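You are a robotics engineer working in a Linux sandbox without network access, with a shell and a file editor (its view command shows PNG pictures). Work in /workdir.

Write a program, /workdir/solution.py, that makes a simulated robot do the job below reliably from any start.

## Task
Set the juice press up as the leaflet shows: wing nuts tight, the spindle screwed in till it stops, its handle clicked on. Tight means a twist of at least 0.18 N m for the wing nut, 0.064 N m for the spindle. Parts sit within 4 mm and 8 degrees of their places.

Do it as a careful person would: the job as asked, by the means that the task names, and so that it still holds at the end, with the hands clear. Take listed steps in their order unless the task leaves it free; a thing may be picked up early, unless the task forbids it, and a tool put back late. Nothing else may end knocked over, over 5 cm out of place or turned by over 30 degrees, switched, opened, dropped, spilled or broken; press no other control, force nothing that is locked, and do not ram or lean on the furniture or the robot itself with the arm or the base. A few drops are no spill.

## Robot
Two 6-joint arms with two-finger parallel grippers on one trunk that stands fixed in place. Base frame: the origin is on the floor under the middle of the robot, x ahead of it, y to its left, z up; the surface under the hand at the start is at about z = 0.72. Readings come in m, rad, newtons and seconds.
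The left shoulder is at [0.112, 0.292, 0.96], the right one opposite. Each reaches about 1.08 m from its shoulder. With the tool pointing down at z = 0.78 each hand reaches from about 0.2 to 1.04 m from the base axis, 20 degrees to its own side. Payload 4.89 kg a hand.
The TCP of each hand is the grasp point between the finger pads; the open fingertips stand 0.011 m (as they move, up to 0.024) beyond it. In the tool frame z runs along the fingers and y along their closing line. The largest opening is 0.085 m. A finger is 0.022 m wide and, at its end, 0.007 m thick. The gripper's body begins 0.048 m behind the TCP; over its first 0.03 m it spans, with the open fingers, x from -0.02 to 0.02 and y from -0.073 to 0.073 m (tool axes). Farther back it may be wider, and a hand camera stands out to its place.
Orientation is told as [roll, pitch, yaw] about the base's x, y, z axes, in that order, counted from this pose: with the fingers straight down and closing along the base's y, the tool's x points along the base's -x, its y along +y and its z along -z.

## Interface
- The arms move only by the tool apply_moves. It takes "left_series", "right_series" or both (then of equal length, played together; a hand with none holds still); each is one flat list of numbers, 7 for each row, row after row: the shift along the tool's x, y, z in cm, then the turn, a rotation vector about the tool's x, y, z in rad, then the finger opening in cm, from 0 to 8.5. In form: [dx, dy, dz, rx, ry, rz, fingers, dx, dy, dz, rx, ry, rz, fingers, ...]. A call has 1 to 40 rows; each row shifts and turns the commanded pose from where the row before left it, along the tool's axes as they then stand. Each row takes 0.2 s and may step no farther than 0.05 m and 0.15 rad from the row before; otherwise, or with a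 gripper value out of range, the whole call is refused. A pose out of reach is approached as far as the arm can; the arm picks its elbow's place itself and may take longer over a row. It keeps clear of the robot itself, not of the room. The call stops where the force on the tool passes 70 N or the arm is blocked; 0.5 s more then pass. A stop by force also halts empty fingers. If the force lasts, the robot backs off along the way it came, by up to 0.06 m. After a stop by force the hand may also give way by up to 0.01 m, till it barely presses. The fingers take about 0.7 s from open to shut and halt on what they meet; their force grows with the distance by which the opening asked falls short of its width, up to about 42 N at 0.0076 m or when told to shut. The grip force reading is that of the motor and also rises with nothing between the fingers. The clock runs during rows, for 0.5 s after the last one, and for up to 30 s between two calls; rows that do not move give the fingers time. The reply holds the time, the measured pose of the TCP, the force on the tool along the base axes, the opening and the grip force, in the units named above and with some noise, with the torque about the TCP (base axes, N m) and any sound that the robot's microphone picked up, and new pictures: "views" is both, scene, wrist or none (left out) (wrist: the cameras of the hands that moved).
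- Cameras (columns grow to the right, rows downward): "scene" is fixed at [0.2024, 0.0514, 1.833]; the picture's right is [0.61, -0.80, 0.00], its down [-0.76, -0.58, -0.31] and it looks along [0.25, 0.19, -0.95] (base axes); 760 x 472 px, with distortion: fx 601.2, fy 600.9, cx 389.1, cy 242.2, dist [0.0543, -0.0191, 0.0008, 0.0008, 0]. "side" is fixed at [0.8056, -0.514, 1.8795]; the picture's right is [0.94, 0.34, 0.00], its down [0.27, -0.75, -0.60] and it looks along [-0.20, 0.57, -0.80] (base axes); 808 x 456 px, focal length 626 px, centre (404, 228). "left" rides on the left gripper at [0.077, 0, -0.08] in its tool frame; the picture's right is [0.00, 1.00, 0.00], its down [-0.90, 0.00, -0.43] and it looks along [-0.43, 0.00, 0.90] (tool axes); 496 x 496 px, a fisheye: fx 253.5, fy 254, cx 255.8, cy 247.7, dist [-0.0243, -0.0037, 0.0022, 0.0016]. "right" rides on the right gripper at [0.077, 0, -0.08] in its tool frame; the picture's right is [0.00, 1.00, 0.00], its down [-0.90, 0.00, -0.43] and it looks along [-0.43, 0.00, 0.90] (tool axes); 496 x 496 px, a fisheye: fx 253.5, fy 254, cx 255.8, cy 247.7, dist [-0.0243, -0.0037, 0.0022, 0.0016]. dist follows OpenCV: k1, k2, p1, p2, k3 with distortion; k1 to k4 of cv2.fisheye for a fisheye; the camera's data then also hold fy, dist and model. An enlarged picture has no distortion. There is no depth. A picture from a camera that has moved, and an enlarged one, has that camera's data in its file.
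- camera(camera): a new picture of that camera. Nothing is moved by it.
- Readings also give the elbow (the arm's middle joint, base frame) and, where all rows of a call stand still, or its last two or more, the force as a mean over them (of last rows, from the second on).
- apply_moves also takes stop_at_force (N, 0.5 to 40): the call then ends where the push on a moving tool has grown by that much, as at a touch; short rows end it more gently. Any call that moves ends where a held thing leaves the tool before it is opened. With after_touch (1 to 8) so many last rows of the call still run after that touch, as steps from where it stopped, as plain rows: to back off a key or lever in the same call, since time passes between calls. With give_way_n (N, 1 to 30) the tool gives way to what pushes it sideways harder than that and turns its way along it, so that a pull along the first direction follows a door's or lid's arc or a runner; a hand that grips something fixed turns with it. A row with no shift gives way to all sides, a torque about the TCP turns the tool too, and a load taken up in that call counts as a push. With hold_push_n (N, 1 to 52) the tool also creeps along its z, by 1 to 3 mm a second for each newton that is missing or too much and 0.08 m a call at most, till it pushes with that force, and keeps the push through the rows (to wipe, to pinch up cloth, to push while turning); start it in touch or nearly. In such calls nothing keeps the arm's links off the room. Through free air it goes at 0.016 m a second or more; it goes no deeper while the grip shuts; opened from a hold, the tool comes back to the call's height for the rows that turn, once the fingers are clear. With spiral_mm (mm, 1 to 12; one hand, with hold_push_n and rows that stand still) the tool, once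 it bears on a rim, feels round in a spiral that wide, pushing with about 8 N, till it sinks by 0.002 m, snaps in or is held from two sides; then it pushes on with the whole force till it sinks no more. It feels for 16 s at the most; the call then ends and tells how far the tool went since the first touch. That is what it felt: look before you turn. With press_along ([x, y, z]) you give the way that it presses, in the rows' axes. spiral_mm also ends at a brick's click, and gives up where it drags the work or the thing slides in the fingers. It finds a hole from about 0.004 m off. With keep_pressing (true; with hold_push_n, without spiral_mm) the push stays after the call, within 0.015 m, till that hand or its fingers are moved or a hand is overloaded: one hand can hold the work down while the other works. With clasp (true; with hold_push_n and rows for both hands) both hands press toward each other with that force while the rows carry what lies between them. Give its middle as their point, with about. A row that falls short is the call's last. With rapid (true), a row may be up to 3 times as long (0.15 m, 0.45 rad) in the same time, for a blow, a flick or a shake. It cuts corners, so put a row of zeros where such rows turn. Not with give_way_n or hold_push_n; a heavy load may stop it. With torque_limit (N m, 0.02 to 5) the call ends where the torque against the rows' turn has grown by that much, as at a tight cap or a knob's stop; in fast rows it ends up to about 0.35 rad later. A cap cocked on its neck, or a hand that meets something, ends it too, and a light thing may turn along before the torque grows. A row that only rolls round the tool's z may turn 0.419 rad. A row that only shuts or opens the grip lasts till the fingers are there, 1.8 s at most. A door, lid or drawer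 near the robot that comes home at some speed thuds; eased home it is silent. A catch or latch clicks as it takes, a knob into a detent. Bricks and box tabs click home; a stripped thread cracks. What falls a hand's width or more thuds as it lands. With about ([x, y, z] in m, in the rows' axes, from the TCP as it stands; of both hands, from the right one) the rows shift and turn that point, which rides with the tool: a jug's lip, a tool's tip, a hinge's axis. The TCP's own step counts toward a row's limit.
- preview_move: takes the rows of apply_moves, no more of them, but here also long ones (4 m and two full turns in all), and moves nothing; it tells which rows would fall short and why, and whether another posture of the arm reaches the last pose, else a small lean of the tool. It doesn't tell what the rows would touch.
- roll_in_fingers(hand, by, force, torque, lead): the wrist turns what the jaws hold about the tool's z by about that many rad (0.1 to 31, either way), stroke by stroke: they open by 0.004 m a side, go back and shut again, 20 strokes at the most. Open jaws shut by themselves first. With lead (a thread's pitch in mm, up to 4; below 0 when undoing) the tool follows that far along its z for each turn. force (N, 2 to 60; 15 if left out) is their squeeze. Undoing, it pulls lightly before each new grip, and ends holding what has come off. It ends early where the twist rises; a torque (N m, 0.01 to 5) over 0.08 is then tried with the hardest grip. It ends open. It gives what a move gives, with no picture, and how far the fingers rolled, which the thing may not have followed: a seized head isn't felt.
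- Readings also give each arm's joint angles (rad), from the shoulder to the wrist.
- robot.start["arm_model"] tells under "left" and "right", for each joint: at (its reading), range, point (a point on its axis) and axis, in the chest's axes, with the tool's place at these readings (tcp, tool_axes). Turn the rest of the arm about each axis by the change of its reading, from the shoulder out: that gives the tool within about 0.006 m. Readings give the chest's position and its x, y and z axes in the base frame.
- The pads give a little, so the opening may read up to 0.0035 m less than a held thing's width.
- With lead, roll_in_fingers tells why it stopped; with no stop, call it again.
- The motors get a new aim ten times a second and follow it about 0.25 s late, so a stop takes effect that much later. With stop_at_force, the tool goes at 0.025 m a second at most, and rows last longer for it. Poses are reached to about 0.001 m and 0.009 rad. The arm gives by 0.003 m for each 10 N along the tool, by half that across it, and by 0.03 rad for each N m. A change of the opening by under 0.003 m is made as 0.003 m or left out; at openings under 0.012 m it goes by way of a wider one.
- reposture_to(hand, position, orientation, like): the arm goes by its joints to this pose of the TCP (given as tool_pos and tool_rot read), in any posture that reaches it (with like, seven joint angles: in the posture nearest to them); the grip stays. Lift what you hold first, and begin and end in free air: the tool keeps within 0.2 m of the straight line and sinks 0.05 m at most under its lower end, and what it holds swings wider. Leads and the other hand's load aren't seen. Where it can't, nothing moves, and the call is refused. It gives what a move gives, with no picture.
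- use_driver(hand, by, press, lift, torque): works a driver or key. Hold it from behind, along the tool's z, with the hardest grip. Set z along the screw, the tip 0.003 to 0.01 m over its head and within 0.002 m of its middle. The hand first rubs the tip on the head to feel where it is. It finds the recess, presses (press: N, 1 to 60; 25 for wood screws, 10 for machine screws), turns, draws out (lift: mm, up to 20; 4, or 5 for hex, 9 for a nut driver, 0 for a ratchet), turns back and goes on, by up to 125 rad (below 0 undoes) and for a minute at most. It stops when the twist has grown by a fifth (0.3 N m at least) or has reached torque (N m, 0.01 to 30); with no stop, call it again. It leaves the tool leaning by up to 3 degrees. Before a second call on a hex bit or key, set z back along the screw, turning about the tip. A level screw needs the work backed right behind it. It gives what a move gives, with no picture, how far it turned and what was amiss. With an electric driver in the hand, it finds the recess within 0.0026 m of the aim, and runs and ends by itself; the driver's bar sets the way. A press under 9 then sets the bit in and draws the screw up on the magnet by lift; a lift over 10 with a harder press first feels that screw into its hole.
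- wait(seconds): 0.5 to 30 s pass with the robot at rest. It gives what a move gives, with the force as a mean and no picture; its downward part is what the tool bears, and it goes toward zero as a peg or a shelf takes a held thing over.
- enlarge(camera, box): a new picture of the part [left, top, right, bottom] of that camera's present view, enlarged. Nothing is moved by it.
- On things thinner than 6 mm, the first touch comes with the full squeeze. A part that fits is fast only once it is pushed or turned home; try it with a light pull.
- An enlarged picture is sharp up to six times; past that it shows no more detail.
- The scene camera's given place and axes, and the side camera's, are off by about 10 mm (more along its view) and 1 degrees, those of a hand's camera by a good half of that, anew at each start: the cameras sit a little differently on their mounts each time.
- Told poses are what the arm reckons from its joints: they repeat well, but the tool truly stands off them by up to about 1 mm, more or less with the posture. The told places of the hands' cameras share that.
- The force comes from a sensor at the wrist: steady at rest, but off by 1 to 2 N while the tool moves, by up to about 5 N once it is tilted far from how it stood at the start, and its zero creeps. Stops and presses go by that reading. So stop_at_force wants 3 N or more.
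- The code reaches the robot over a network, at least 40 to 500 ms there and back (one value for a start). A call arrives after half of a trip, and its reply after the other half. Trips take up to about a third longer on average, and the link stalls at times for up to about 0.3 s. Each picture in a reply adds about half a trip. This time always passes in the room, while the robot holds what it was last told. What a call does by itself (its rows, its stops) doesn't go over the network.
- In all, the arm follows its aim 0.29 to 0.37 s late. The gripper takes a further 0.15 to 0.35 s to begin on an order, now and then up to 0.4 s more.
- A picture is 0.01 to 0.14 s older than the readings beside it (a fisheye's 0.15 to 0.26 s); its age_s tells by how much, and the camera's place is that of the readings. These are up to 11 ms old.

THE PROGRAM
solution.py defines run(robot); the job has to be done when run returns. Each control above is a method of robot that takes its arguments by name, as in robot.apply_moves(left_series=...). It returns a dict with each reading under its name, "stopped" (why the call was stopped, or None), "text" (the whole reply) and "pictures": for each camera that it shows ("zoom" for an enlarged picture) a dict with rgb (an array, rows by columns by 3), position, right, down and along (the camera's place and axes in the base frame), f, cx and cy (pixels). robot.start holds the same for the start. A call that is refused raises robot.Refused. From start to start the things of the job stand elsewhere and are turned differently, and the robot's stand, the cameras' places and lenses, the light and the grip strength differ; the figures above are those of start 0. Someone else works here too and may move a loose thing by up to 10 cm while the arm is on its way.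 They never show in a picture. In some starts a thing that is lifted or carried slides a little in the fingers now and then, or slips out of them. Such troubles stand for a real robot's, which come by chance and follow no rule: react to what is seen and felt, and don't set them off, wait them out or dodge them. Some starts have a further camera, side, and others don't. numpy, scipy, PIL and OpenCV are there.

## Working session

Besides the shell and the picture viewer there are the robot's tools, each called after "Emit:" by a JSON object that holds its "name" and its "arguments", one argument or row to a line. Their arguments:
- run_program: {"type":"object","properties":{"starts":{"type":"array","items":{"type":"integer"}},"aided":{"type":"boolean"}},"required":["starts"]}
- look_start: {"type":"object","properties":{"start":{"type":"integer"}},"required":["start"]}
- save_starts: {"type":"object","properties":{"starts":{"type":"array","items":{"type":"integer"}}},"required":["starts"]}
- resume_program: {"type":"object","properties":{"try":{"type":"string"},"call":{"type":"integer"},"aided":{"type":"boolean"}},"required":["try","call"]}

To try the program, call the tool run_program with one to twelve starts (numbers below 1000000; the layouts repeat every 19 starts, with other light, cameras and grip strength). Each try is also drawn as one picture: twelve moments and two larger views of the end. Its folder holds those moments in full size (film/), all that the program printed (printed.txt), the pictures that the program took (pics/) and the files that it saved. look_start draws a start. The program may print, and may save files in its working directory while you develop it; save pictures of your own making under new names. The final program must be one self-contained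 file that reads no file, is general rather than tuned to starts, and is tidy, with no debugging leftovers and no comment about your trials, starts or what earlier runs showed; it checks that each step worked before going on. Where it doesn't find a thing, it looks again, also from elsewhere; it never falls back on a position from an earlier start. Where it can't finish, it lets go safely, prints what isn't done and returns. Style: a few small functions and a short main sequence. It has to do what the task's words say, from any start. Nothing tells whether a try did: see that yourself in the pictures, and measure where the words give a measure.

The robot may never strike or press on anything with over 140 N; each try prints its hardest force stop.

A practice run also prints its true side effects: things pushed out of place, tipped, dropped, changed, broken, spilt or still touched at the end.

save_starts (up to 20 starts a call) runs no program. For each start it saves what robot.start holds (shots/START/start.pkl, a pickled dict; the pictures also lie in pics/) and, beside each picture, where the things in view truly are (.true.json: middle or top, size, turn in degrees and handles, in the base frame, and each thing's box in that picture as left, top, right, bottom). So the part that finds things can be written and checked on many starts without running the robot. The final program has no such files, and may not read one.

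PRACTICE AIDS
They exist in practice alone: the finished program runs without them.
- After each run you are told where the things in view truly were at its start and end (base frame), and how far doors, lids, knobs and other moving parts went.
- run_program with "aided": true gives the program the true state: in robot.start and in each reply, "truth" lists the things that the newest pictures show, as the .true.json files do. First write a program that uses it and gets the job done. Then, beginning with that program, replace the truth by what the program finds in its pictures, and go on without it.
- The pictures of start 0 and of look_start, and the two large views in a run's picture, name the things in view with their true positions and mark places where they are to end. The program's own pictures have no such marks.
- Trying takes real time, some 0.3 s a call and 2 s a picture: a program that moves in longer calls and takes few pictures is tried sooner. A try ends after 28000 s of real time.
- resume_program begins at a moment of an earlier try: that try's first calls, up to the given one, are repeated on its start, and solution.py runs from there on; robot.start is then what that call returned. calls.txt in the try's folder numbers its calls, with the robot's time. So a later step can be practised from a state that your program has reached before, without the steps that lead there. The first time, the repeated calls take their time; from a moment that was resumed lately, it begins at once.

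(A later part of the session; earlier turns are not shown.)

```bash
cd /workdir && cat src/00_head.py src/10_geom.py src/20_models.py
```

```text
"""Sets the juice press up as its leaflet shows.

Every part is a small model of convex solids. The hand cameras are calibrated on the
press frame; parts are found by colour and placed by fitting their edges; grips are chosen
by checking the hand and arm against all that is known to stand around.
"""
import collections
import functools
import itertools

import cv2
import numpy as np
from scipy.spatial import ConvexHull
from scipy.spatial.transform import Rotation

MM = 0.001
FAR = 15 * MM
X, Y, Z = np.eye(3)


class Trouble(Exception):
    """A step did not work out."""


# ---------------------------------------------------------------- poses and solids

def pose(at=(0, 0, 0), turn=(0, 0, 0)):
    """4x4 pose from a place and a rotation vector."""
    T = np.eye(4)
    T[:3, :3] = cv2.Rodrigues(np.array(turn, float))[0]
    T[:3, 3] = at
    return T


def spin(axis, degrees):
    return pose(turn=axis * np.radians(degrees))


def inv(T):
    return np.linalg.inv(T)


def put(T, points):
    return points @ T[:3, :3].T + T[:3, 3]


def unit(v):
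    return v / (np.linalg.norm(v, axis=-1, keepdims=True) + 1e-12)


def turn_of(T):
    return Rotation.from_matrix(T[:3, :3]).as_rotvec()


def apart(A, B):
    """Distance and angle between two poses."""
    return np.linalg.norm(A[:3, 3] - B[:3, 3]), np.linalg.norm(turn_of(inv(A) @ B))


def lean(T):
    """Angle of a pose's z from the vertical, in degrees."""
    return np.degrees(np.arccos(np.clip(T[2, 2], -1, 1)))


def level(T):
    """The pose stood upright, by the least turn."""
    return pose(T[:3, 3], unit(np.cross(T[:3, 2], Z)) * np.radians(lean(T))) @ pose(turn=turn_of(T))


def lathe(*rings, at=(0, 0, 0), axis=Z):
    """Corners of a turned body from (radius, height) pairs, in mm."""
    n = 48 if max(r for r, _ in rings) > 18 else 24
    a = np.arange(n) * 2 * np.pi / n
    rim = np.c_[np.cos(a), np.sin(a)] / np.cos(np.pi / n) ** 0.7
    points = np.vstack([np.c_[r * rim, np.full(n, z)] for r, z in rings])
    return np.roll(points, np.argmax(axis) + 1, axis=1) + at


def block(xs, ys, zs, T=np.eye(4)):
    """Corners of a box from its spans, in mm."""
    return put(T, np.array(list(itertools.product(xs, ys, zs)), float))


class Solid:
    """A convex body, perhaps with bores along z, as bounding planes and edge samples."""

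    def __init__(self, corners, colour=None, bores=(), drawn=True):
        self.corners, self.colour = corners * MM, colour
        self.half = np.ptp(self.corners, axis=0) / 2
        self.middle = self.corners.min(0) + self.half
        self.radius = np.linalg.norm(self.corners - self.middle, axis=1).max()
        self.planes, self.edges = self.outline(self.corners, drawn)
        self.bores, self.bore_corners = [], [bore * MM for bore in bores]
        for bore in self.bore_corners:
            planes, edges = self.outline(bore)
            self.bores.append(planes[abs(planes[:, 2]) < 0.9])
            edges = edges[edges[:, 12] > 0]
            edges[:, 6:12] = np.tile(Z, 2) * np.sign(edges[:, 8:9] + edges[:, 11:12])
            self.edges = np.vstack([self.edges, edges])

    @staticmethod
    def outline(corners, drawn=True):
        """Planes, and rows of (point, tangent, two face normals, is a crease, length)."""
        hull, rows = ConvexHull(corners), []
        for i, j in ((i, j) for i, js in enumerate(hull.neighbors) for j in js if j > i and drawn):
            m, n = hull.equations[[i, j], :3]
            if m @ n < 0.9999:
                a, b = corners[np.intersect1d(hull.simplices[i], hull.simplices[j])]
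                length = np.linalg.norm(b - a)
                count = int(np.clip(np.ceil(np.sqrt(length / MM) * 1.5 - 2), 1, 20))
                rows += [np.r_[a + (b - a) * (k + 0.5) / count, unit(b - a), m, n, m @ n < 0.85,
                               length / count] for k in range(count)]
        return np.unique(hull.equations.round(7), axis=0), np.reshape(rows, (-1, 14))

    def hides(self, points, eye):
        """Which points this body hides from the eye."""
        def span(planes):
            height = planes[:, :3] @ eye + planes[:, 3]
            slope = (points - eye) @ planes[:, :3].T
            t = -height / np.where(abs(slope) < 1e-12, 1e-12, slope)
            return (np.where(slope < 0, t, 0).max(1).clip(0),
                    np.where(slope >= 0, t, 1).min(1).clip(None, 1))
        enter, leave = span(self.planes)
        hidden = (leave - enter) * np.linalg.norm(points - eye, axis=1) > 0.6 * MM
        for bore in self.bores:
            first, last = span(bore)
            hidden &= (first > enter + 0.002) | (last < leave - 0.002)
        return hidden

    def distance(self, points):
        """Distance of points from the body; negative inside."""
        d = (points @ self.planes[:, :3].T + self.planes[:, 3]).max(1)
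        for bore in self.bores:
            d = np.maximum(d, -(points @ bore[:, :3].T + bore[:, 3]).max(1))
        return d


class Model:
    """A rigid thing made of solids.

    colour is the one to search it by, fold its symmetry about its z (0 if round), and rests are
    the turns in which it may lie.
    """

    def __init__(self, name, *solids, colour=None, fold=0, rests=()):
        self.name, self.solids, self.colour, self.fold = name, solids, colour, fold
        self.rests = [np.eye(4), *rests]
        self.edges = np.vstack([s.edges for s in solids])
        self.owner = np.concatenate([np.full(len(s.edges), i) for i, s in enumerate(solids)])
        self.corners = np.vstack([s.corners for s in solids])
        self.middle = Z * (self.corners[:, 2].min() + self.corners[:, 2].max()) / 2
        self.radius = np.linalg.norm(self.corners - self.middle, axis=1).max()
        skin = np.vstack([self.corners, self.edges[:, :3]])
        self.skin = skin[np.unique(np.round(skin / (4 * MM)), axis=0, return_index=True)[1]]

    def hides(self, T, points, eye):
        back = inv(T)
        points, eye = put(back, points), put(back, eye)
        way, hidden = unit(points - eye), np.zeros(len(points), bool)
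        for s in self.solids:
            off = s.middle - eye
            near = ~hidden & (off @ off - (way @ off) ** 2 < s.radius ** 2)
            if near.any():
                hidden[near] = s.hides(points[near], eye)
        return hidden

    def distance(self, T, points):
        points = put(inv(T), points)
        return np.min([s.distance(points) for s in self.solids], axis=0)

    def gaps(self, T, points):
        """For each solid, its distance from the nearest of the points, up to FAR."""
        points = put(inv(T), points)
        near = [points[(abs(points - s.middle) < s.half + FAR).all(1)] for s in self.solids]
        return [min(s.distance(p).min(), FAR) if len(p) else FAR for s, p in zip(self.solids, near)]

    def seen_edges(self, T, eye, others=()):
        """Indices of the edge samples that show from the eye, and which of them are outline."""
        sight = put(inv(T), eye) - self.edges[:, :3]
        a, b = ((sight * self.edges[:, k:k + 3]).sum(1) > 0 for k in (6, 9))
        shown = np.flatnonzero((a != b) | (self.edges[:, 12] > 0) & a & b)
        for model, at in [(self, T), *others]:
            shown = shown[~model.hides(at, put(T, self.edges[shown, :3]), eye)]
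        return shown, (a != b)[shown]


def gaps(model, T, things):
    """Distances, up to FAR, between a model and each solid of the things."""
    skin, middle, found = put(T, model.skin), put(T, model.middle), [FAR]
    for other, at in things:
        if np.linalg.norm(put(at, other.middle) - middle) < other.radius + model.radius + FAR:
            found += [*other.gaps(at, skin), min(model.gaps(T, put(at, other.skin)))]
    return np.array(found)


# ---------------------------------------------------------------- the kit and the bench (mm, z up)

def hole(radius, low, high, x=0, y=0):
    return lathe((radius, low), (radius, high), at=(x, y, 0))


def wing(side):
    outline = [(6.8, 3.5), (13.8, 5.2), (18.8, 14.1), (16.9, 20.9), (11.2, 20.9), (6.8, 12)]
    return Solid(np.array([(side * x, y, z) for x, z in outline for y in (-1.7, 1.7)]), 'brass')


def easel(ys):
    return Solid(np.array([(x, y, z) for x, z in [(156, 0), (307, 270), (380, 270), (380, 0)] for y in ys]))


ON_SIDE = spin(X, 90)
POST_Y, POST_TOP, STUD_TOP, BASE_TOP, PEDESTAL_TOP, RING_X = 78.1, 196, 230, 12, 62, -91.4
FRAME = Model(
    'press frame',
    Solid(block((-119, 65), (-99, 99), (0, BASE_TOP)), 'green'),
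    Solid(lathe((47.3, 12), (47.3, 56.5)), 'green'),
    Solid(lathe((63, 56.5), (63, PEDESTAL_TOP)), 'green'),
    Solid(lathe((26, 12), (26, 16), at=(RING_X, 0, 0)), 'green', [hole(22.2, 12, 16, RING_X)]),
    *[Solid(lathe((4.6, 12), (4.6, 14), at=(x, y, 0))) for x in (-106.5, 52.2) for y in (-85.2, 85.2)],
    *[Solid(lathe((2, 62), (2, 70.8), at=(-59.3, y, 0))) for y in (-8.5, 8.5)],
    *[Solid(block((55.1, 62.1), (-6, 6), (62, 70.6), spin(Z, a)), 'green') for a in (45, 135, 225, 315)],
    *[Solid(lathe(*rings, at=(0, y, 0)), colour) for y in (-POST_Y, POST_Y) for colour, *rings in (
        ('green', (13.1, 12), (13.1, 27.3)), (None, (7.9, 27.3), (7.9, POST_TOP)),
        (None, (3.85, POST_TOP), (3.85, STUD_TOP - 1.3), (3.2, STUD_TOP - 0.3)))],
    colour='green', fold=1)
# The frame is bolted down, so the bench, its walls, the leaflets and the other kit are given from it.
BENCH = Model(
    'bench',
    Solid(block((-430, 400), (-1200, 400), (-50, 0))),
    Solid(block((-1500, 500), (378, 600), (-700, 900))),
    Solid(block((378, 600), (-1500, 600), (-700, 900))),
    easel((-224, 204)), easel((-935, -505)),
    Solid(block((-158, 155), (-590, -371), (0, 13))),
    Solid(block((-153, 135), (-590, -381), (0, 70))),
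    Solid(block((-200, 155), (-1100, -600), (0, 260))))
BOARD = Model(
    'parts board',
    Solid(block((-152.4, 152.4), (-99.8, 99.8), (0, 8)), 'wood'),
    Solid(block((-126.6, -118.8), (-29, 84), (8, 17)), 'wood'),
    *[Solid(block((97.3, 148), (y - 5, y + 5), (8, 18)), 'wood') for y in (-50, 50)],
    Solid(lathe((13, 8), (13, 40.5), at=(-32.8, -64.8, 0)), 'wood', [hole(7.6, 8, 40.5, -32.8, -64.8)]),
    colour='wood', fold=1)
BEAKER = Model(
    'beaker', Solid(lathe((19.5, 0), (22, 4), (22, 41), (20.8, 42)), 'orange', [hole(19, 3, 42)]),
    Solid(lathe((19.4, 0), (19.4, 3)), 'orange', drawn=False), colour='orange', rests=[ON_SIDE])
SPOUT = Model('spout', Solid(lathe((5.2, -81.5), (5.2, -54), at=(0, 0, 8.8), axis=X)))
PAN = Model(
    'pan',
    Solid(lathe((54.6, 0), (54.6, 21.5)), None, [hole(50.6, 3, 21.5)]),
    Solid(lathe((54.7, 21.5), (54.7, 23.9)), 'blue', [hole(50.6, 21.5, 23.9)]),
    Solid(lathe((50.6, 0), (50.6, 3)), drawn=False),
    Solid(lathe((7.7, 3), (7.7, 7.5), (6.4, 9))), *SPOUT.solids, colour='blue', fold=1)
DISC = Model('drain disc', Solid(lathe((30, 0), (30, 10.2)), 'black', [hole(10.2, 0, 10.2)]), colour='black')
BASKET = Model(
    'basket',
    Solid(lathe((43.8, 0), (43.8, 73.5)), None, [hole(41, 0, 73.5)], drawn=False),
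    Solid(lathe((43.9, 0), (43.9, 0.3))), Solid(lathe((40.9, 0), (40.9, 58.7)), 'red', drawn=False), colour='red')
PLATE = Model('pressing plate', Solid(lathe((40, 0), (40, 8)), 'wood'),
              Solid(lathe((12.1, 8), (12.1, 30.3), (11, 31.5)), 'wood'), colour='wood')
BEAM = Model(
    'cross beam',
    Solid(block((-92.2, 92.2), (-14, 14), (0, 16)), 'green', [hole(4.7, 0, 16, x) for x in (-POST_Y, POST_Y)]),
    Solid(lathe((13, 16), (13, 26.2)), 'brass', [hole(8, 16, 26.2)]), colour='green', fold=2)
WASHER = Model('washer', Solid(lathe((12.05, 0), (12.05, 3.2)), 'grey', [hole(4.5, 0, 3.2)]), colour='grey')
NUT = Model('wing nut', Solid(lathe((8.4, 0), (8.4, 12)), 'brass', [hole(4.6, 0, 12)]), wing(1), wing(-1),
            colour='brass', fold=2, rests=[ON_SIDE])
SPINDLE = Model(
    'spindle',
    Solid(lathe((3, 0), (5.9, 3), (5.9, 86))),
    Solid(lathe((14, 86), (14, 99.6)), 'black'),
    Solid(lathe((5, 99.6), (5, 112.5), (4, 113.5))), colour='black')
HANDLE = Model(
    'handle',
    Solid(lathe((13, 0), (13, 16.2), (11.1, 18.4)), 'red'),
    Solid(lathe((4.75, -42), (4.75, 42), at=(0, 0, 10), axis=X), 'red'),
    *[Solid(lathe((4.75, s * 40.2), (7.7, s * 43.2), (7.7, s * 49.2), (4.5, s * 52.2), at=(0, 0, 10), axis=X), 'red')
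      for s in (-1, 1)], colour='red', fold=2)


def fingertip(gap):
    """How far the fingertips stand beyond the TCP at an opening (both in mm)."""
    return np.interp(gap, [0, 20, 40, 60, 72, 85], [23.7, 23.9, 22.3, 18.5, 15.2, 10.7])


@functools.cache
def jaws(gap):
    """The palm, the fingers and their links at an opening (mm), in the tool frame."""
    tip, y = fingertip(gap), gap / 2
    links = [(13, y, tip - 38), (13, y + 15, tip - 38), (14, y + 33, tip - 46), (20, y, tip - 56),
             (20, 64 + y / 4, -73 - y / 2), (20, 0, -95), (20, 45, -103)]
    finger = [block((-11, 11), (y, y + 7.5), (tip - 38, tip)), block((-9, 9), (y, y + 14), (tip - 38, tip - 7)),
              np.array([(side * a, b, c) for a, b, c in links for side in (-1, 1)])]
    return Model('jaws', *[Solid(f * [1, side, 1]) for f in finger for side in (-1, 1)], PALM)


PALM = Solid(np.vstack([block((-20, 20), (-22, 22), (-103, -48)), block((-36, 36), (-22, 22), (-103, -62))]))
HAND_BODY = [Solid(lathe((39, -200), (39, -100))), Solid(block((35, 100), (-16, 16), (-128, -82))),
             Solid(block((-58, -30), (-20, 20), (-130, -84)))]


@functools.cache
def gripper(gap):
    """The whole hand with its camera."""
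    return Model('hand', *jaws(gap).solids, *HAND_BODY)
```

```bash
cd /workdir && cat src/50_hand.py src/60_cell.py
```

```text
# ---------------------------------------------------------------- the arms and their hands

DOWN = spin(Y, 180)
ARM_REACH, ARM_GIRTH, ROLL_RANGE = 0.81, 0.056, 2.95
CAMERA, SIGHT = np.array([0.077, 0, -0.08]), np.array([-0.4305, 0, 0.9026])


def gaze(yaw, slant):
    """The turn of the tool in which its camera looks toward yaw, this far off the vertical."""
    return spin(Z, yaw) @ spin(Y, 25.5 - slant) @ DOWN


def raised(T, height):
    return pose(Z * height) @ T


class Arm:
    """The build of an arm, with its elbow up and its forearm on the outer side of the tool."""

    def __init__(self, name):
        self.name, self.side = name, 1 if name == 'left' else -1
        self.base = np.array([0.06, 0.42 * self.side, 0.96])

    def posture(self, T):
        """For a tool pose: the wrist's three joints, out to the forearm's end, and the wrist's roll."""
        wrist, (a, b, c) = T[:3, 3] - 0.242 * T[:3, 2], T[:3, 2]
        x, y, _ = wrist - self.base
        heading = np.arctan2(y, x) + self.side * np.arcsin(min(0.134 / np.hypot(x, y), 1))
        u, v = -np.sin(heading), np.cos(heading)
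        out = unit(np.array([-c * v, c * u, a * v - b * u]))
        joints = wrist + np.array([0 * out, -0.1 * out, -0.1 * out + 0.127 * self.side * np.array([u, v, 0])])
        return joints, np.arctan2(out @ T[:3, 1], -out @ T[:3, 0])

    def roll(self, T):
        return self.posture(T)[1]

    def rolled(self, T, roll):
        return T @ pose(turn=Z * (roll - self.roll(T)))

    def forearm(self, T):
        """Points in the wrist's joints and along the forearm."""
        wrist, bend, end = self.posture(T)[0]
        way, length = unit(end - self.base), np.linalg.norm(end - self.base)
        along = min((0.425 ** 2 + length ** 2 - 0.392 ** 2) / (2 * length), 0.425)
        elbow = self.base + along * way + np.sqrt(0.425 ** 2 - along ** 2) * unit(Z - way[2] * way)
        corner = 1.1 * bend - 0.1 * wrist
        return np.vstack([np.linspace(wrist - 0.02 * T[:3, 2], corner, 4),
                          np.linspace(corner, 1.16 * end - 0.16 * bend, 5), np.linspace(end, elbow, 12)])

    def overreach(self, T):
        return np.linalg.norm(self.posture(T)[0][2] - self.base) - ARM_REACH

    def reachable(self, T):
        (wrist, bend, end), roll = self.posture(T)
        return (0.22 < np.linalg.norm(end - self.base) < ARM_REACH and abs(roll) < ROLL_RANGE
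                and min(wrist[0], T[0, 3]) > 0.26 and abs(unit(end - bend) @ T[:3, 2]) < 0.85)

    def within_reach(self, T):
        """The pose, drawn level toward the shoulder as far as the arm needs."""
        for _ in range(6):
            T = pose(unit((self.base - T[:3, 3]) * [1, 1, 0]) * max(self.overreach(T) + 0.02, 0)) @ T
        return T

    def leg(self, A, B, step=0.045):
        """Poses, a row apart, on the straight way from A to B that keeps the wrist's roll in range."""
        swing = np.cross(A[:3, 2], B[:3, 2])
        swing = unit(swing) * np.arctan2(np.linalg.norm(swing), A[:3, 2] @ B[:3, 2])
        first, last = self.roll(A), self.roll(B)
        count = max(int(np.ceil(max(apart(A, B)[0] / step, apart(A, B)[1] / 0.14))), 1)
        while True:
            path = [self.rolled(pose(A[:3, 3] + s * (B[:3, 3] - A[:3, 3]), swing * s) @ pose(turn=turn_of(A)),
                                first + s * (last - first)) for s in np.linspace(0, 1, count + 1)]
            if max(apart(*pair)[1] for pair in itertools.pairwise(path)) < 0.145:
                return path[1:]
            count += 1 + count // 8


class Hand(Arm):
    """One hand: T is where it is, aim where it was sent, gap and opening are the same for its fingers (mm)."""

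    def __init__(self, robot, name):
        super().__init__(name)
        self.robot, self.picture = robot, robot.start['pictures'][name]
        self.lens, self.opening = Lens(self.picture), 85
        self.note(robot.start)
        self.mount = inv(self.T) @ View(self.picture, self.lens).told

    def note(self, reply):
        self.reply, self.gap = reply, reply[f'{self.name}_finger_gap'] / MM
        turn = Rotation.from_euler('xyz', reply[f'{self.name}_tool_rot']).as_rotvec()
        self.aim = self.T = pose(reply[f'{self.name}_tool_pos'], turn) @ DOWN
        return reply.get('stopped')

    def play(self, path, **options):
        """Runs through poses a row apart; tells why it was stopped, if it was."""
        path = [self.aim, *path]
        for i in range(0, len(path) - 1, 40):
            steps = [inv(A) @ B for A, B in itertools.pairwise(path[i:i + 41])]
            rows = [float(v) for step in steps for v in (*step[:3, 3] * 100, *turn_of(step), self.opening / 10)]
            stopped = self.note(self.robot.apply_moves(**{f'{self.name}_series': rows}, **options))
            if stopped or 'hold_push_n' in options:
                return stopped
            self.aim = path[i:i + 41][-1]

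    def move(self, *poses, step=0.045, rest=3, **options):
        """Goes straight from pose to pose, and rests for some rows."""
        path = [self.aim]
        for T in poses:
            path += self.leg(path[-1], T, step)
        stopped = self.play(path[1:] + path[-1:] * rest, **options)
        if rest and not stopped:
            self.aim = pose(self.T[:3, 3], turn_of(self.aim @ pose(turn=0.3 * turn_of(inv(self.aim) @ self.T))))
        return stopped

    def fingers(self, opening):
        self.opening = float(np.clip(opening, 0, 85))
        self.play([self.aim] * 2)

    def look(self, point, radius):
        """A picture of what lies within a radius round a point."""
        eye = View(self.picture, self.lens)
        eye.told = self.T @ self.mount
        half = max(int(eye.data['f'] * np.arctan2(radius, np.linalg.norm(point - eye.eye))), 36)
        if half > 160:
            picture = self.robot.camera(camera=self.name)['pictures'][self.name]
        else:
            u, v = np.clip(eye.project(point), half, np.subtract(eye.size, half)).astype(int).tolist()
            picture = self.robot.enlarge(camera=self.name, box=[u - half, v - half, u + half, v + half])['pictures']['zoom']
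        return View(picture, self.lens, [(jaws(round(self.gap)), self.T)])


# ---------------------------------------------------------------- the workplace

TURNS = [spin(Z, a) @ spin(Y, tilt) @ spin(Z, yaw - a) @ DOWN for tilt in (0, 13, 26, 39, 52)
         for a in range(0, 360 if tilt else 1, 30) for yaw in range(0, 360, 30)]
SIDESTEPS = [np.eye(4), pose(0.03 * Z), *[pose(put(spin(Z, a), reach * X + 0.005 * Z))
                                          for reach in (0.02, 0.04, 0.07) for a in range(0, 360, 45)]]


def cheapest(offers, surcharge, limit=np.inf):
    """Of (cost, item) offers, the one under a limit that is cheapest once a slow surcharge is added."""
    choice = None
    for cost, item in sorted(offers, key=lambda offer: offer[0]):
        if cost >= limit:
            break
        extra, result = surcharge(item, limit - cost)
        if cost + extra < limit:
            limit, choice = cost + extra, result
    return limit, choice


class Part:
    """A thing and its pose, if known. hold is its pose in the tool frame while it is held."""

    def __init__(self, model):
        self.model, self.T, self.hold, self.seated = model, None, None, False

    @property
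    def middle(self):
        return put(self.T, self.model.middle)


class Cell:
    """All that is known to stand on the bench, and the ways of the working hand among it."""

    def __init__(self, robot):
        self.left, self.right = Hand(robot, 'left'), Hand(robot, 'right')
        self.hand, self.held = self.left, None
        self.parts = [Part(model) for model in (
            FRAME, BOARD, BEAM, PAN, BASKET, PLATE, BEAKER, DISC, SPINDLE, HANDLE, NUT, NUT, WASHER, WASHER)]
        self.frame, self.board = self.parts[:2]

    @property
    def table(self):
        return self.frame.T[2, 3]

    def things(self, *without):
        """Models and poses of all that stands about."""
        things = [(p.model, p.T) for p in self.parts if p.T is not None and p not in (self.held, *without)]
        return things if self.frame.T is None else [(BENCH, self.frame.T), *things]

    def room(self, T, opening, *without):
        """Gaps round the open hand at a tool pose; negative if the arm cannot go there."""
        if not self.hand.reachable(T):
            return np.array([-1.0])
        things, arm = self.things(*without), self.hand.forearm(T)
        if any(model.distance(at, arm).min() < ARM_GIRTH for model, at in things
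               if at[2, 3] + 2 * model.radius > arm[:, 2].min() - ARM_GIRTH):
            return np.array([-1.0])
        return gaps(gripper(round(opening)), T, things)

    def clearance(self, T, gap, load):
        """The least gap round the hand, and round its load of (part, hold) pairs, at a tool pose."""
        parts = [part for part, _ in load]
        return min([self.room(T, gap, *parts).min(),
                    *[gaps(part.model, T @ hold, self.things(part)).min() for part, hold in load]])

    def clear(self, A, B, need, gap, load):
        return all(self.clearance(T, gap, load) >= need for T in self.hand.leg(A, B, 0.012 if need < FAR else 0.03))

    def way_out(self, T, gap, load):
        """A pose beside a tool pose, or that pose, from which the way up is clear; None if there is none."""
        need = np.clip(self.clearance(T, gap, load) - MM, -3 * MM, 1.5 * MM)
        for aside in (shift @ T for shift in SIDESTEPS):
            top = self.hand.within_reach(raised(aside, max(self.table + 0.3 - aside[2, 3], 0.05)))
            if self.clear(T, aside, need, gap, load) and self.clear(aside, top, need, gap, load):
                return aside

    def route(self, B):
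        """Waypoints to a tool pose: straight if that is clear, else up, across and down."""
        hand, floor = self.hand, self.table + 0.12
        A, shape = hand.aim, (hand.gap, [(self.held, self.held.hold)] if self.held else [])
        near = min(A[2, 3], B[2, 3]) > floor or np.linalg.norm((A - B)[:2, 3]) < 0.1
        if near and self.clear(A, B, max(min(self.clearance(T, *shape) for T in (A, B)) - MM, MM), *shape):
            return [B]
        ends = [self.way_out(T, *shape) for T in (A, B)]
        tops = max(A[2, 3], B[2, 3], floor + 0.02) + np.arange(0, 0.32, 0.03)
        for need, top in itertools.product((FAR, 4 * MM, MM), tops):
            over = [hand.within_reach(raised(T, top - T[2, 3])) for T in ends if T is not None]
            home = hand.rolled(pose((0.45, self.frame.T[1, 3] - 0.2 + 0.1 * hand.side, top)) @ DOWN, 0)
            for way in (over, [over[0], home, over[1]]) if len(over) == 2 else ():
                if all(self.clear(*pair, need, *shape) for pair in itertools.pairwise([way[0], *way])):
                    return [ends[0], *way, ends[1], B]
        raise Trouble('there is no free way for the arm')

    def travel(self, B):
        stopped = self.hand.move(*self.route(B))
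        if stopped or apart(self.hand.T, B)[0] > 5 * MM:
            raise Trouble(f'the arm did not arrive: {stopped}')

    def hidden(self, part, eye):
        """The share of a part that other things hide from an eye."""
        points = put(part.T, part.model.skin[part.model.skin @ part.T[2, :3] > part.model.middle @ part.T[2, :3] - 2 * MM])
        return np.mean(np.any([model.hides(T, points, eye) for model, T in self.things(part)], axis=0))

    def view(self, point, radius, distance, wish, part=None, earlier=()):
        """Pictures a point from a free pose, turned about as wished, with a new and open view of a part."""
        def surcharge(turn, limit):
            sight = put(turn, SIGHT)
            T = pose(point - put(turn, CAMERA + distance * SIGHT)) @ turn
            cost = sum(20 * max(0.45 - np.linalg.norm(sight - unit(point - view.eye)), 0) for view in earlier)
            if part and cost < limit:
                cost += 8 * self.hidden(part, point - distance * sight)
            return cost if cost < limit and self.room(T, self.hand.gap).min() >= FAR else np.inf, T

        T = cheapest([(apart(turn, wish)[1] + 2 * np.linalg.norm(put(turn, SIGHT) - put(wish, SIGHT)), turn)
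                      for turn in (wish, *TURNS) if put(turn, SIGHT)[2] < -0.6], surcharge)[1]
        if T is None:
            raise Trouble('there is no free place to look from')
        self.travel(T)
        return self.hand.look(point, radius)
```

```bash
cd /workdir && cat src/70_survey.py src/80_grips.py
```

```text
# ---------------------------------------------------------------- finding the press and its parts

def freedom(across, up, tilt, yaw):
    """How far a pose may be off, from mm and degrees."""
    return np.r_[np.array([across, across, up]) * MM, np.radians([tilt, tilt, yaw])]


def best(fits):
    return max(fits, key=lambda found: found[1], default=(None, 0))


def park(cell, hand):
    """Takes a hand out of the other's way."""
    y = -0.48 if hand is cell.right else cell.frame.T[1, 3] + 0.1
    home = pose((0.4, y, 1.2)) @ DOWN
    if hand.move(*(cell.route(home) if hand is cell.hand else [home])):
        raise Trouble(f'the {hand.name} arm could not be moved aside')


def work_with(cell, hand):
    """Changes hands; a camera that is used for the first time is calibrated on the frame."""
    if hand is not cell.hand:
        park(cell, cell.hand)
        cell.hand = hand
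    if not hand.lens.error[:3, 3].any():
        calibrate(cell, scan(cell, FRAME_VIEWS), freedom(0.3, 0.3, 0, 0.1))


def find_frame(cell):
    """Looks over the table, from several places if need be, for the press frame."""
    hand = cell.hand
    for x, y, yaw in ((0.45, 0.22, 0), (0.55, 0.1, 20), (0.45, 0.0, -20), (0.65, 0.25, 0)):
        hand.move(pose((x, y, 1.16)) @ gaze(yaw, 15))
        ahead = np.array([x + 0.2, y, 0.72])
        for T in candidates(FRAME, np.eye(4), [hand.look(ahead, 1)], ahead, 0.35, [ahead[2]]):
            view, base = hand.look(put(T, FRAME.middle), 0.24), pose(FRAME.solids[0].middle)
            T, score = best(fit(FRAME, T @ base @ spin(Z, turn) @ inv(base), [view], freedom(25, 10, 1, 8),
                                np.array([20, 12, 8, 5, 3, 2, 1]) * MM) for turn in range(0, 360, 90))
            if score > 0.3:
                cell.frame.T = level(T)
                return view
    raise Trouble('the press frame was not found')


# Point in the frame, radius and distance (mm), then the yaw and slant of the gaze (degrees).
WIDE_VIEWS = [((-20, 0, 90), 190, 370, -80, 30), ((-200, 180, 0), 240, 460, 0, 5),
              ((-20, 0, 90), 170, 330, 0, 48), ((-200, -190, 0), 240, 460, 0, 5),
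              ((0, -230, 0), 240, 460, 45, 5), ((-20, 0, 90), 200, 450, 90, 35),
              ((-20, 0, 90), 190, 330, 155, 5), ((20, 190, 0), 240, 460, 70, 10)]
FRAME_VIEWS = [((-20, 0, 90), 170, 330, 10, 45), ((-40, -120, 40), 240, 420, 40, 25),
               ((-20, 0, 90), 170, 330, 90, 45), ((-20, -60, 60), 220, 360, 140, 25)]


def scan(cell, views=WIDE_VIEWS):
    return [cell.view(put(cell.frame.T, np.array(at) * MM), radius * MM, distance * MM, gaze(yaw, slant))
            for at, radius, distance, yaw, slant in views]


def calibrate(cell, views, slack):
    """Solves for the hand camera's error on its mount; returns the frame's pose as the views show it."""
    T = cell.frame.T
    for reaches in (narrowing(10, 2), narrowing(1.5)):
        T, score = fit(FRAME, T, views, slack, reaches, cell.things(cell.frame)[1:], cell.hand.lens)
    if score < 0.35:
        cell.hand.lens.error = np.eye(4)
        raise Trouble(f'the {cell.hand.name} camera could not be calibrated')
    return T


def survey(cell):
    """Finds the frame, calibrates the left camera on it, and notes where the parts lie."""
    park(cell, cell.right)
    views = [find_frame(cell), *scan(cell)]
    cell.frame.T = calibrate(cell, views, freedom(15, 10, 0, 3))
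    for part in cell.parts[1:]:
        T, score = spot(cell, part, views[1:], put(cell.frame.T, -0.11 * X), 0.38)
        part.T = T if score > 0.35 else None


OTHER_TURNS = {BOARD: [(0, 0, 180)], BEAM: [(25, 0, 0), (-25, 0, 0), (0, 10, 0), (0, -10, 0)],
               NUT: [(30, 0, 0), (-30, 0, 0), (0, 0, 30), (0, 0, -30), (0, 25, 0), (0, -25, 0)]}


def narrowing(first, last=0.5):
    """Search widths from first down to last mm."""
    return np.geomspace(first, last, int(np.log(first / last) / 0.45) + 2) * MM


def refit(model, T, views, others):
    """Fits a part that lies near a pose, from other heights and turns too while the fit is poor."""
    views = [view for view in views if view.shows(view.project(put(T, model.middle)), -30)]
    slack, fits = np.clip(model.radius / MM / 5, 4, 10), []
    starts = [(0, (0, 0, 0)), *[(0, turn) for turn in OTHER_TURNS.get(model, ())], (8, (0, 0, 0)), (-8, (0, 0, 0))]
    for rise, turn in starts if views else ():
        back = np.mean([unit(view.eye - T[:3, 3]) for view in views], axis=0)
        at = nudge(model, T, np.r_[back * rise * MM, T[:3, :3] @ np.radians(turn)])
        at, score = fit(model, at, views, freedom(slack, slack, 10, 10), narrowing(slack, 2), others)
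        if model is PAN and score > 0.3:
            at = best(fit(SPOUT, at @ spin(Z, a), views, freedom(0, 0, 0, 4), [2 * MM], [(PAN, at @ spin(Z, a)), *others])
                      for a in range(0, 360, 6))[0]
        at, score = fit(model, at, views, freedom(3, 3, 5, 5), narrowing(1.3), others)
        taken = any(other is model and np.linalg.norm(put(at, model.middle) - put(there, model.middle)) < model.radius / 2
                    for other, there in others)
        fits.append((at, 0 if taken else score))
        if not 0.15 < best(fits)[1] < 0.58:
            break
    return best(fits)


def steadied(cell, part, T, score, views):
    """A fitted pose, stood level on the table or the board if the views allow that."""
    floor = min(cell.table, cell.table + 8 * MM, key=lambda z: abs(T[2, 3] - z))
    if lean(T) > 7 or abs(T[2, 3] - floor) > 4 * MM:
        return T, score
    top = pose(2 * part.model.middle)
    flat = level(T @ top) @ inv(top)
    flat, merit = fit(part.model, raised(flat, floor - flat[2, 3]), views, freedom(3, 0.5, 0, 3), narrowing(1.3), cell.things(part)[1:])
    return (flat, score) if merit > 0.8 * score else (T, score)


def spot(cell, part, views, middle, half):
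    """The best place for a part in an area of the views, and its score."""
    model, others = part.model, cell.things(part)[1:]
    floors, room = cell.table + np.array([0, 8, 17]) * MM, functools.partial(BENCH.distance, cell.frame.T)
    T, score = best(refit(model, T, views, others) for rest in model.rests
                    for T in candidates(model, rest, views, middle, half, floors, others, room))
    return steadied(cell, part, T, score, views) if score > 0.2 else (None, 0)


def recheck(cell, part, views, least=0.45):
    """Refits a part near where it was; False if the newest view does not show it there."""
    others = cell.things(part)[1:]
    T, score = refit(part.model, part.T, views, others)
    if score < 0.58:
        T, score = best([(T, score), spot(cell, part, views, part.middle, 0.015)])
    if score < least or fit(part.model, T, views[-1:], freedom(0.3, 0.3, 0.3, 0.3), [0.7 * MM], others)[1] < least:
        return False
    part.T = steadied(cell, part, T, score, views)[0]
    return True


def close_looks(cell, part):
    """Two close views of a part, from different sides."""
    heading = np.degrees(np.arctan2(-cell.hand.T[0, 1], cell.hand.T[1, 1]))
    views = []
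    for slant in (0, 32):
        views.append(cell.view(part.middle, part.model.radius + 0.05, 0.27 + part.model.radius / 2,
                               gaze(heading, slant), part, views))
    return views


def wide_looks(cell, near):
    """Ever wider areas to search, each as (views, middle, half its width)."""
    if near is not None:
        near = np.r_[near[:2], cell.table]
        yield [cell.view(near, 0.19, 0.42, gaze(0, slant)) for slant in (0, 25)], near, 0.15
    for _ in range(2):
        yield scan(cell), put(cell.frame.T, -0.11 * X), 0.38


def search(cell, part):
    """Looks for a part round where it was last, then everywhere; returns close views of it."""
    near, part.T = None if part.T is None else part.middle, None
    for views, middle, half in wide_looks(cell, near):
        part.T = spot(cell, part, views, middle, half)[0]
        if part.T is not None:
            views = close_looks(cell, part)
            if recheck(cell, part, views):
                return views
            part.T = None
    raise Trouble(f'the {part.model.name} was not found')


def find(cell, part):
    """Brings the poses of a part and of its neighbours up to date; returns close views of it."""
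    views = [] if part.T is None else close_looks(cell, part)
    if not (views and recheck(cell, part, views)):
        views = search(cell, part)
    for other in cell.parts[1:]:
        if other is not part and not other.seated and other.T is not None:
            if all(view.shows(view.project(other.middle), 20) for view in views):
                recheck(cell, other, views)
    return views


# ---------------------------------------------------------------- choosing grips

HOVER, LIFT, LET_GO = 0.06, 0.02, 6
Grip = collections.namedtuple('Grip', 'T width opening cost')
ROUND, HALVES = [spin(Z, a) for a in range(0, 360, 15)], [np.eye(4), spin(Z, 180)]
ACROSS, TILTS = [spin(Z, 90), spin(Z, -90)], (0, 12, -12, 24, -24, 35, -35, 45, -45)


def grips(frames, width, bites, tilts=TILTS, shifts=(0,), spare=14, cost=0):
    """Grips that close along the y of some frames in a part; the tips go a bite (mm) past them."""
    return [Grip(frame @ DOWN @ spin(Y, tilt) @ pose(np.array([shift, 0, bite - fingertip(width)]) * MM),
                 width, width + spare, cost + 0.5 * rank + abs(shift) / 12)
            for frame in frames for tilt in tilts for shift in shifts for rank, bite in enumerate(bites)]


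def around(turns, x=0, y=0, z=0):
    """Frames at a point (mm), turned about the part's axis, and turned round if it is off that axis."""
    return [turn @ pose(np.array([x, y, z]) * MM) @ half for turn in turns for half in (HALVES if x or y else HALVES[:1])]


def wing_grips(slope, width, cost):
    frames = [half @ pose((0, 0, (14 - slope / 20) * MM)) @ spin(Y, slope) @ turn for half in HALVES for turn in ACROSS]
    tilts = [side * tilt for tilt in (0, 15, 30, *range(45, 140, 9), 150, 180) for side in (1, -1)]
    return grips(frames[:4 if slope else 2], width, (6.5, 4.5, 3), tilts, (0, 3, -3, 6, -6), 10, cost)


GRIPS = {
    BEAKER: grips(around(ROUND, z=28), 44, (10, 5)),
    PAN: grips(around(ROUND, y=52.6, z=16), 4, (9, 4), spare=16),
    DISC: grips(around(ROUND, z=5), 60, (3.2, 0.5), spare=12),
    BASKET: grips(around(ROUND, y=42.8, z=68), 4, (7, 3), spare=16),
    PLATE: grips(around(ROUND, z=21), 24, (10, 5, 2), (*TILTS, 52, -52)),
    BEAM: [grip for x in (0, 15, 30, 45) for grip in grips(around(HALVES, x=x, z=8), 28, (5, 2, -1), cost=x / 15)]
          + grips(around(ROUND, z=22), 26, (4.5, 2.5), spare=10, cost=2),
    WASHER: grips(around(ROUND, z=1.6), 24, (3.4, 1), TILTS[:5], spare=12),
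    NUT: wing_grips(0, 37.6, 0) + wing_grips(29, 34.4, 4) + grips(
        [pose((0, 0, 10.4 * MM)) @ spin(X, a) @ half for a in (90, -90) for half in HALVES], 21, (6.5, 3, 0), TILTS, (0, 4, -4), 10, 4),
    SPINDLE: grips(around(ROUND, z=93), 28, (9,), (0, 6, -6, 12, -12, 20, -20)),
    HANDLE: [grip for a in (0, 20, -20) for grip in grips(around([h @ spin(Z, a) for h in HALVES], z=9), 26, (7, 4, 1), cost=abs(a) / 10)],
}


def way_in(T):
    """The most upright direction in the plane of the pads."""
    return unit(Z - T[2, 1] * T[:3, 1])


def backed(T, distance):
    return pose(way_in(T) * distance) @ T


def awkwardness(T, arm, roll):
    """A cost for bringing the arm, from a roll of its wrist, to a tool pose; inf if it cannot work there."""
    if lean(T @ DOWN) > 80 or not arm.reachable(T) or not arm.reachable(backed(T, HOVER)):
        return np.inf
    return ((lean(T @ DOWN) / 30) ** 2 + 30 * max(arm.overreach(T) + 0.02, 0)
            + max(abs(arm.roll(T)) - 2.4, 0) + abs(arm.roll(T) - roll) / 5)


def tightness(T, cell, part, shut, opening):
    """A cost for how hemmed in the hand is on its way to a tool pose; inf if it does not fit."""
    cost = 0
    for distance, gap in ((0, shut), (4 * MM, opening), (20 * MM, opening), (40 * MM, opening), (HOVER, opening)):
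        room = cell.room(backed(T, distance), gap, part)
        if room.min() < 0.6 * MM:
            return np.inf
        cost += (np.clip(1 - room / (7 * MM), 0, 1) ** 2).sum() * (distance > 0)
    return cost


def best_goal(cell, part, grip, goals, limit, known):
    """The cost and the pose of the goal at which a part in this grip is set down best."""
    def once(function, T, *more):
        key = function, (T.round(4) + 0).tobytes()
        if key not in known:
            known[key] = function(T, *more)
        return known[key]

    offers = [(cost + 0.6 * once(awkwardness, goal @ grip.T, cell.hand, 0), goal) for cost, goal in goals]
    return cheapest(offers, lambda goal, _: (
        once(tightness, goal @ grip.T, cell, part, grip.width, grip.width + LET_GO), goal), limit)


def plan(cell, part, goals):
    """The cheapest grip with room for the hand both where the part lies and at one of the goals."""
    def surcharge(grip, limit):
        T = part.T @ grip.T
        cost = tightness(T, cell, part, grip.width, grip.opening)
        if cost >= limit or gaps(jaws(round(grip.opening)), T, [(part.model, part.T)]).min() < MM:
            return np.inf, None
        rest, goal = best_goal(cell, part, grip, goals, limit - cost, known)
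        if (goal is None or cell.way_out(backed(T, HOVER), grip.opening, []) is None
                or cell.way_out(raised(T, LIFT), grip.width, [(part, inv(grip.T))]) is None):
            return np.inf, None
        return cost + rest, grip

    if min(gaps(part.model, raised(part.T, h * MM), cell.things(part)).min() for h in (7, 14, 20)) < -2.5 * MM:
        return None
    roll, known = cell.hand.roll(cell.hand.aim), {}
    return cheapest([(grip.cost + awkwardness(part.T @ grip.T, cell.hand, roll), grip)
                     for grip in GRIPS[part.model] if lean(goals[0][1] @ grip.T @ DOWN) < 80], surcharge)[1]


def free_places(cell, part, rest):
    """Poses, with costs, in which a part can be put down on the bare table for a while."""
    model, F = part.model, cell.frame.T
    spots = put(F, np.array([(x, y, 0.004) for x in np.arange(-0.37, 0.1, 0.02) for y in np.arange(-0.32, 0.3, 0.02)]))
    room = np.min([(Model('', *m.solids[1:]) if m is BENCH else m).distance(T, spots) for m, T in cell.things(part)], axis=0)
    room = np.minimum(room, spots[:, 0] - F[0, 3] + 0.43) - model.radius
    cost = 3 * np.linalg.norm(spots - part.middle, axis=1) + 20 * np.maximum(0.07 - room, 0) + np.where(room < 0.015, np.inf, 0)
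    places = []
    while len(places) < 48 and np.isfinite(cost.min()):
        x, y, _ = spots[cost.argmin()]
        if cell.room(pose((x, y, cell.table + 0.06)) @ DOWN, 60, part).min() > 0 and cell.left.overreach(pose((x, y, cell.table)) @ DOWN) < -0.1:
            places += [(cost.min(), pose((x, y, 0)) @ resting(model, turn @ rest, cell.table + MM)) for turn in ROUND[::2]]
        cost[np.linalg.norm(spots[:, :2] - (x, y), axis=1) < 0.07] = np.inf
    return places
```

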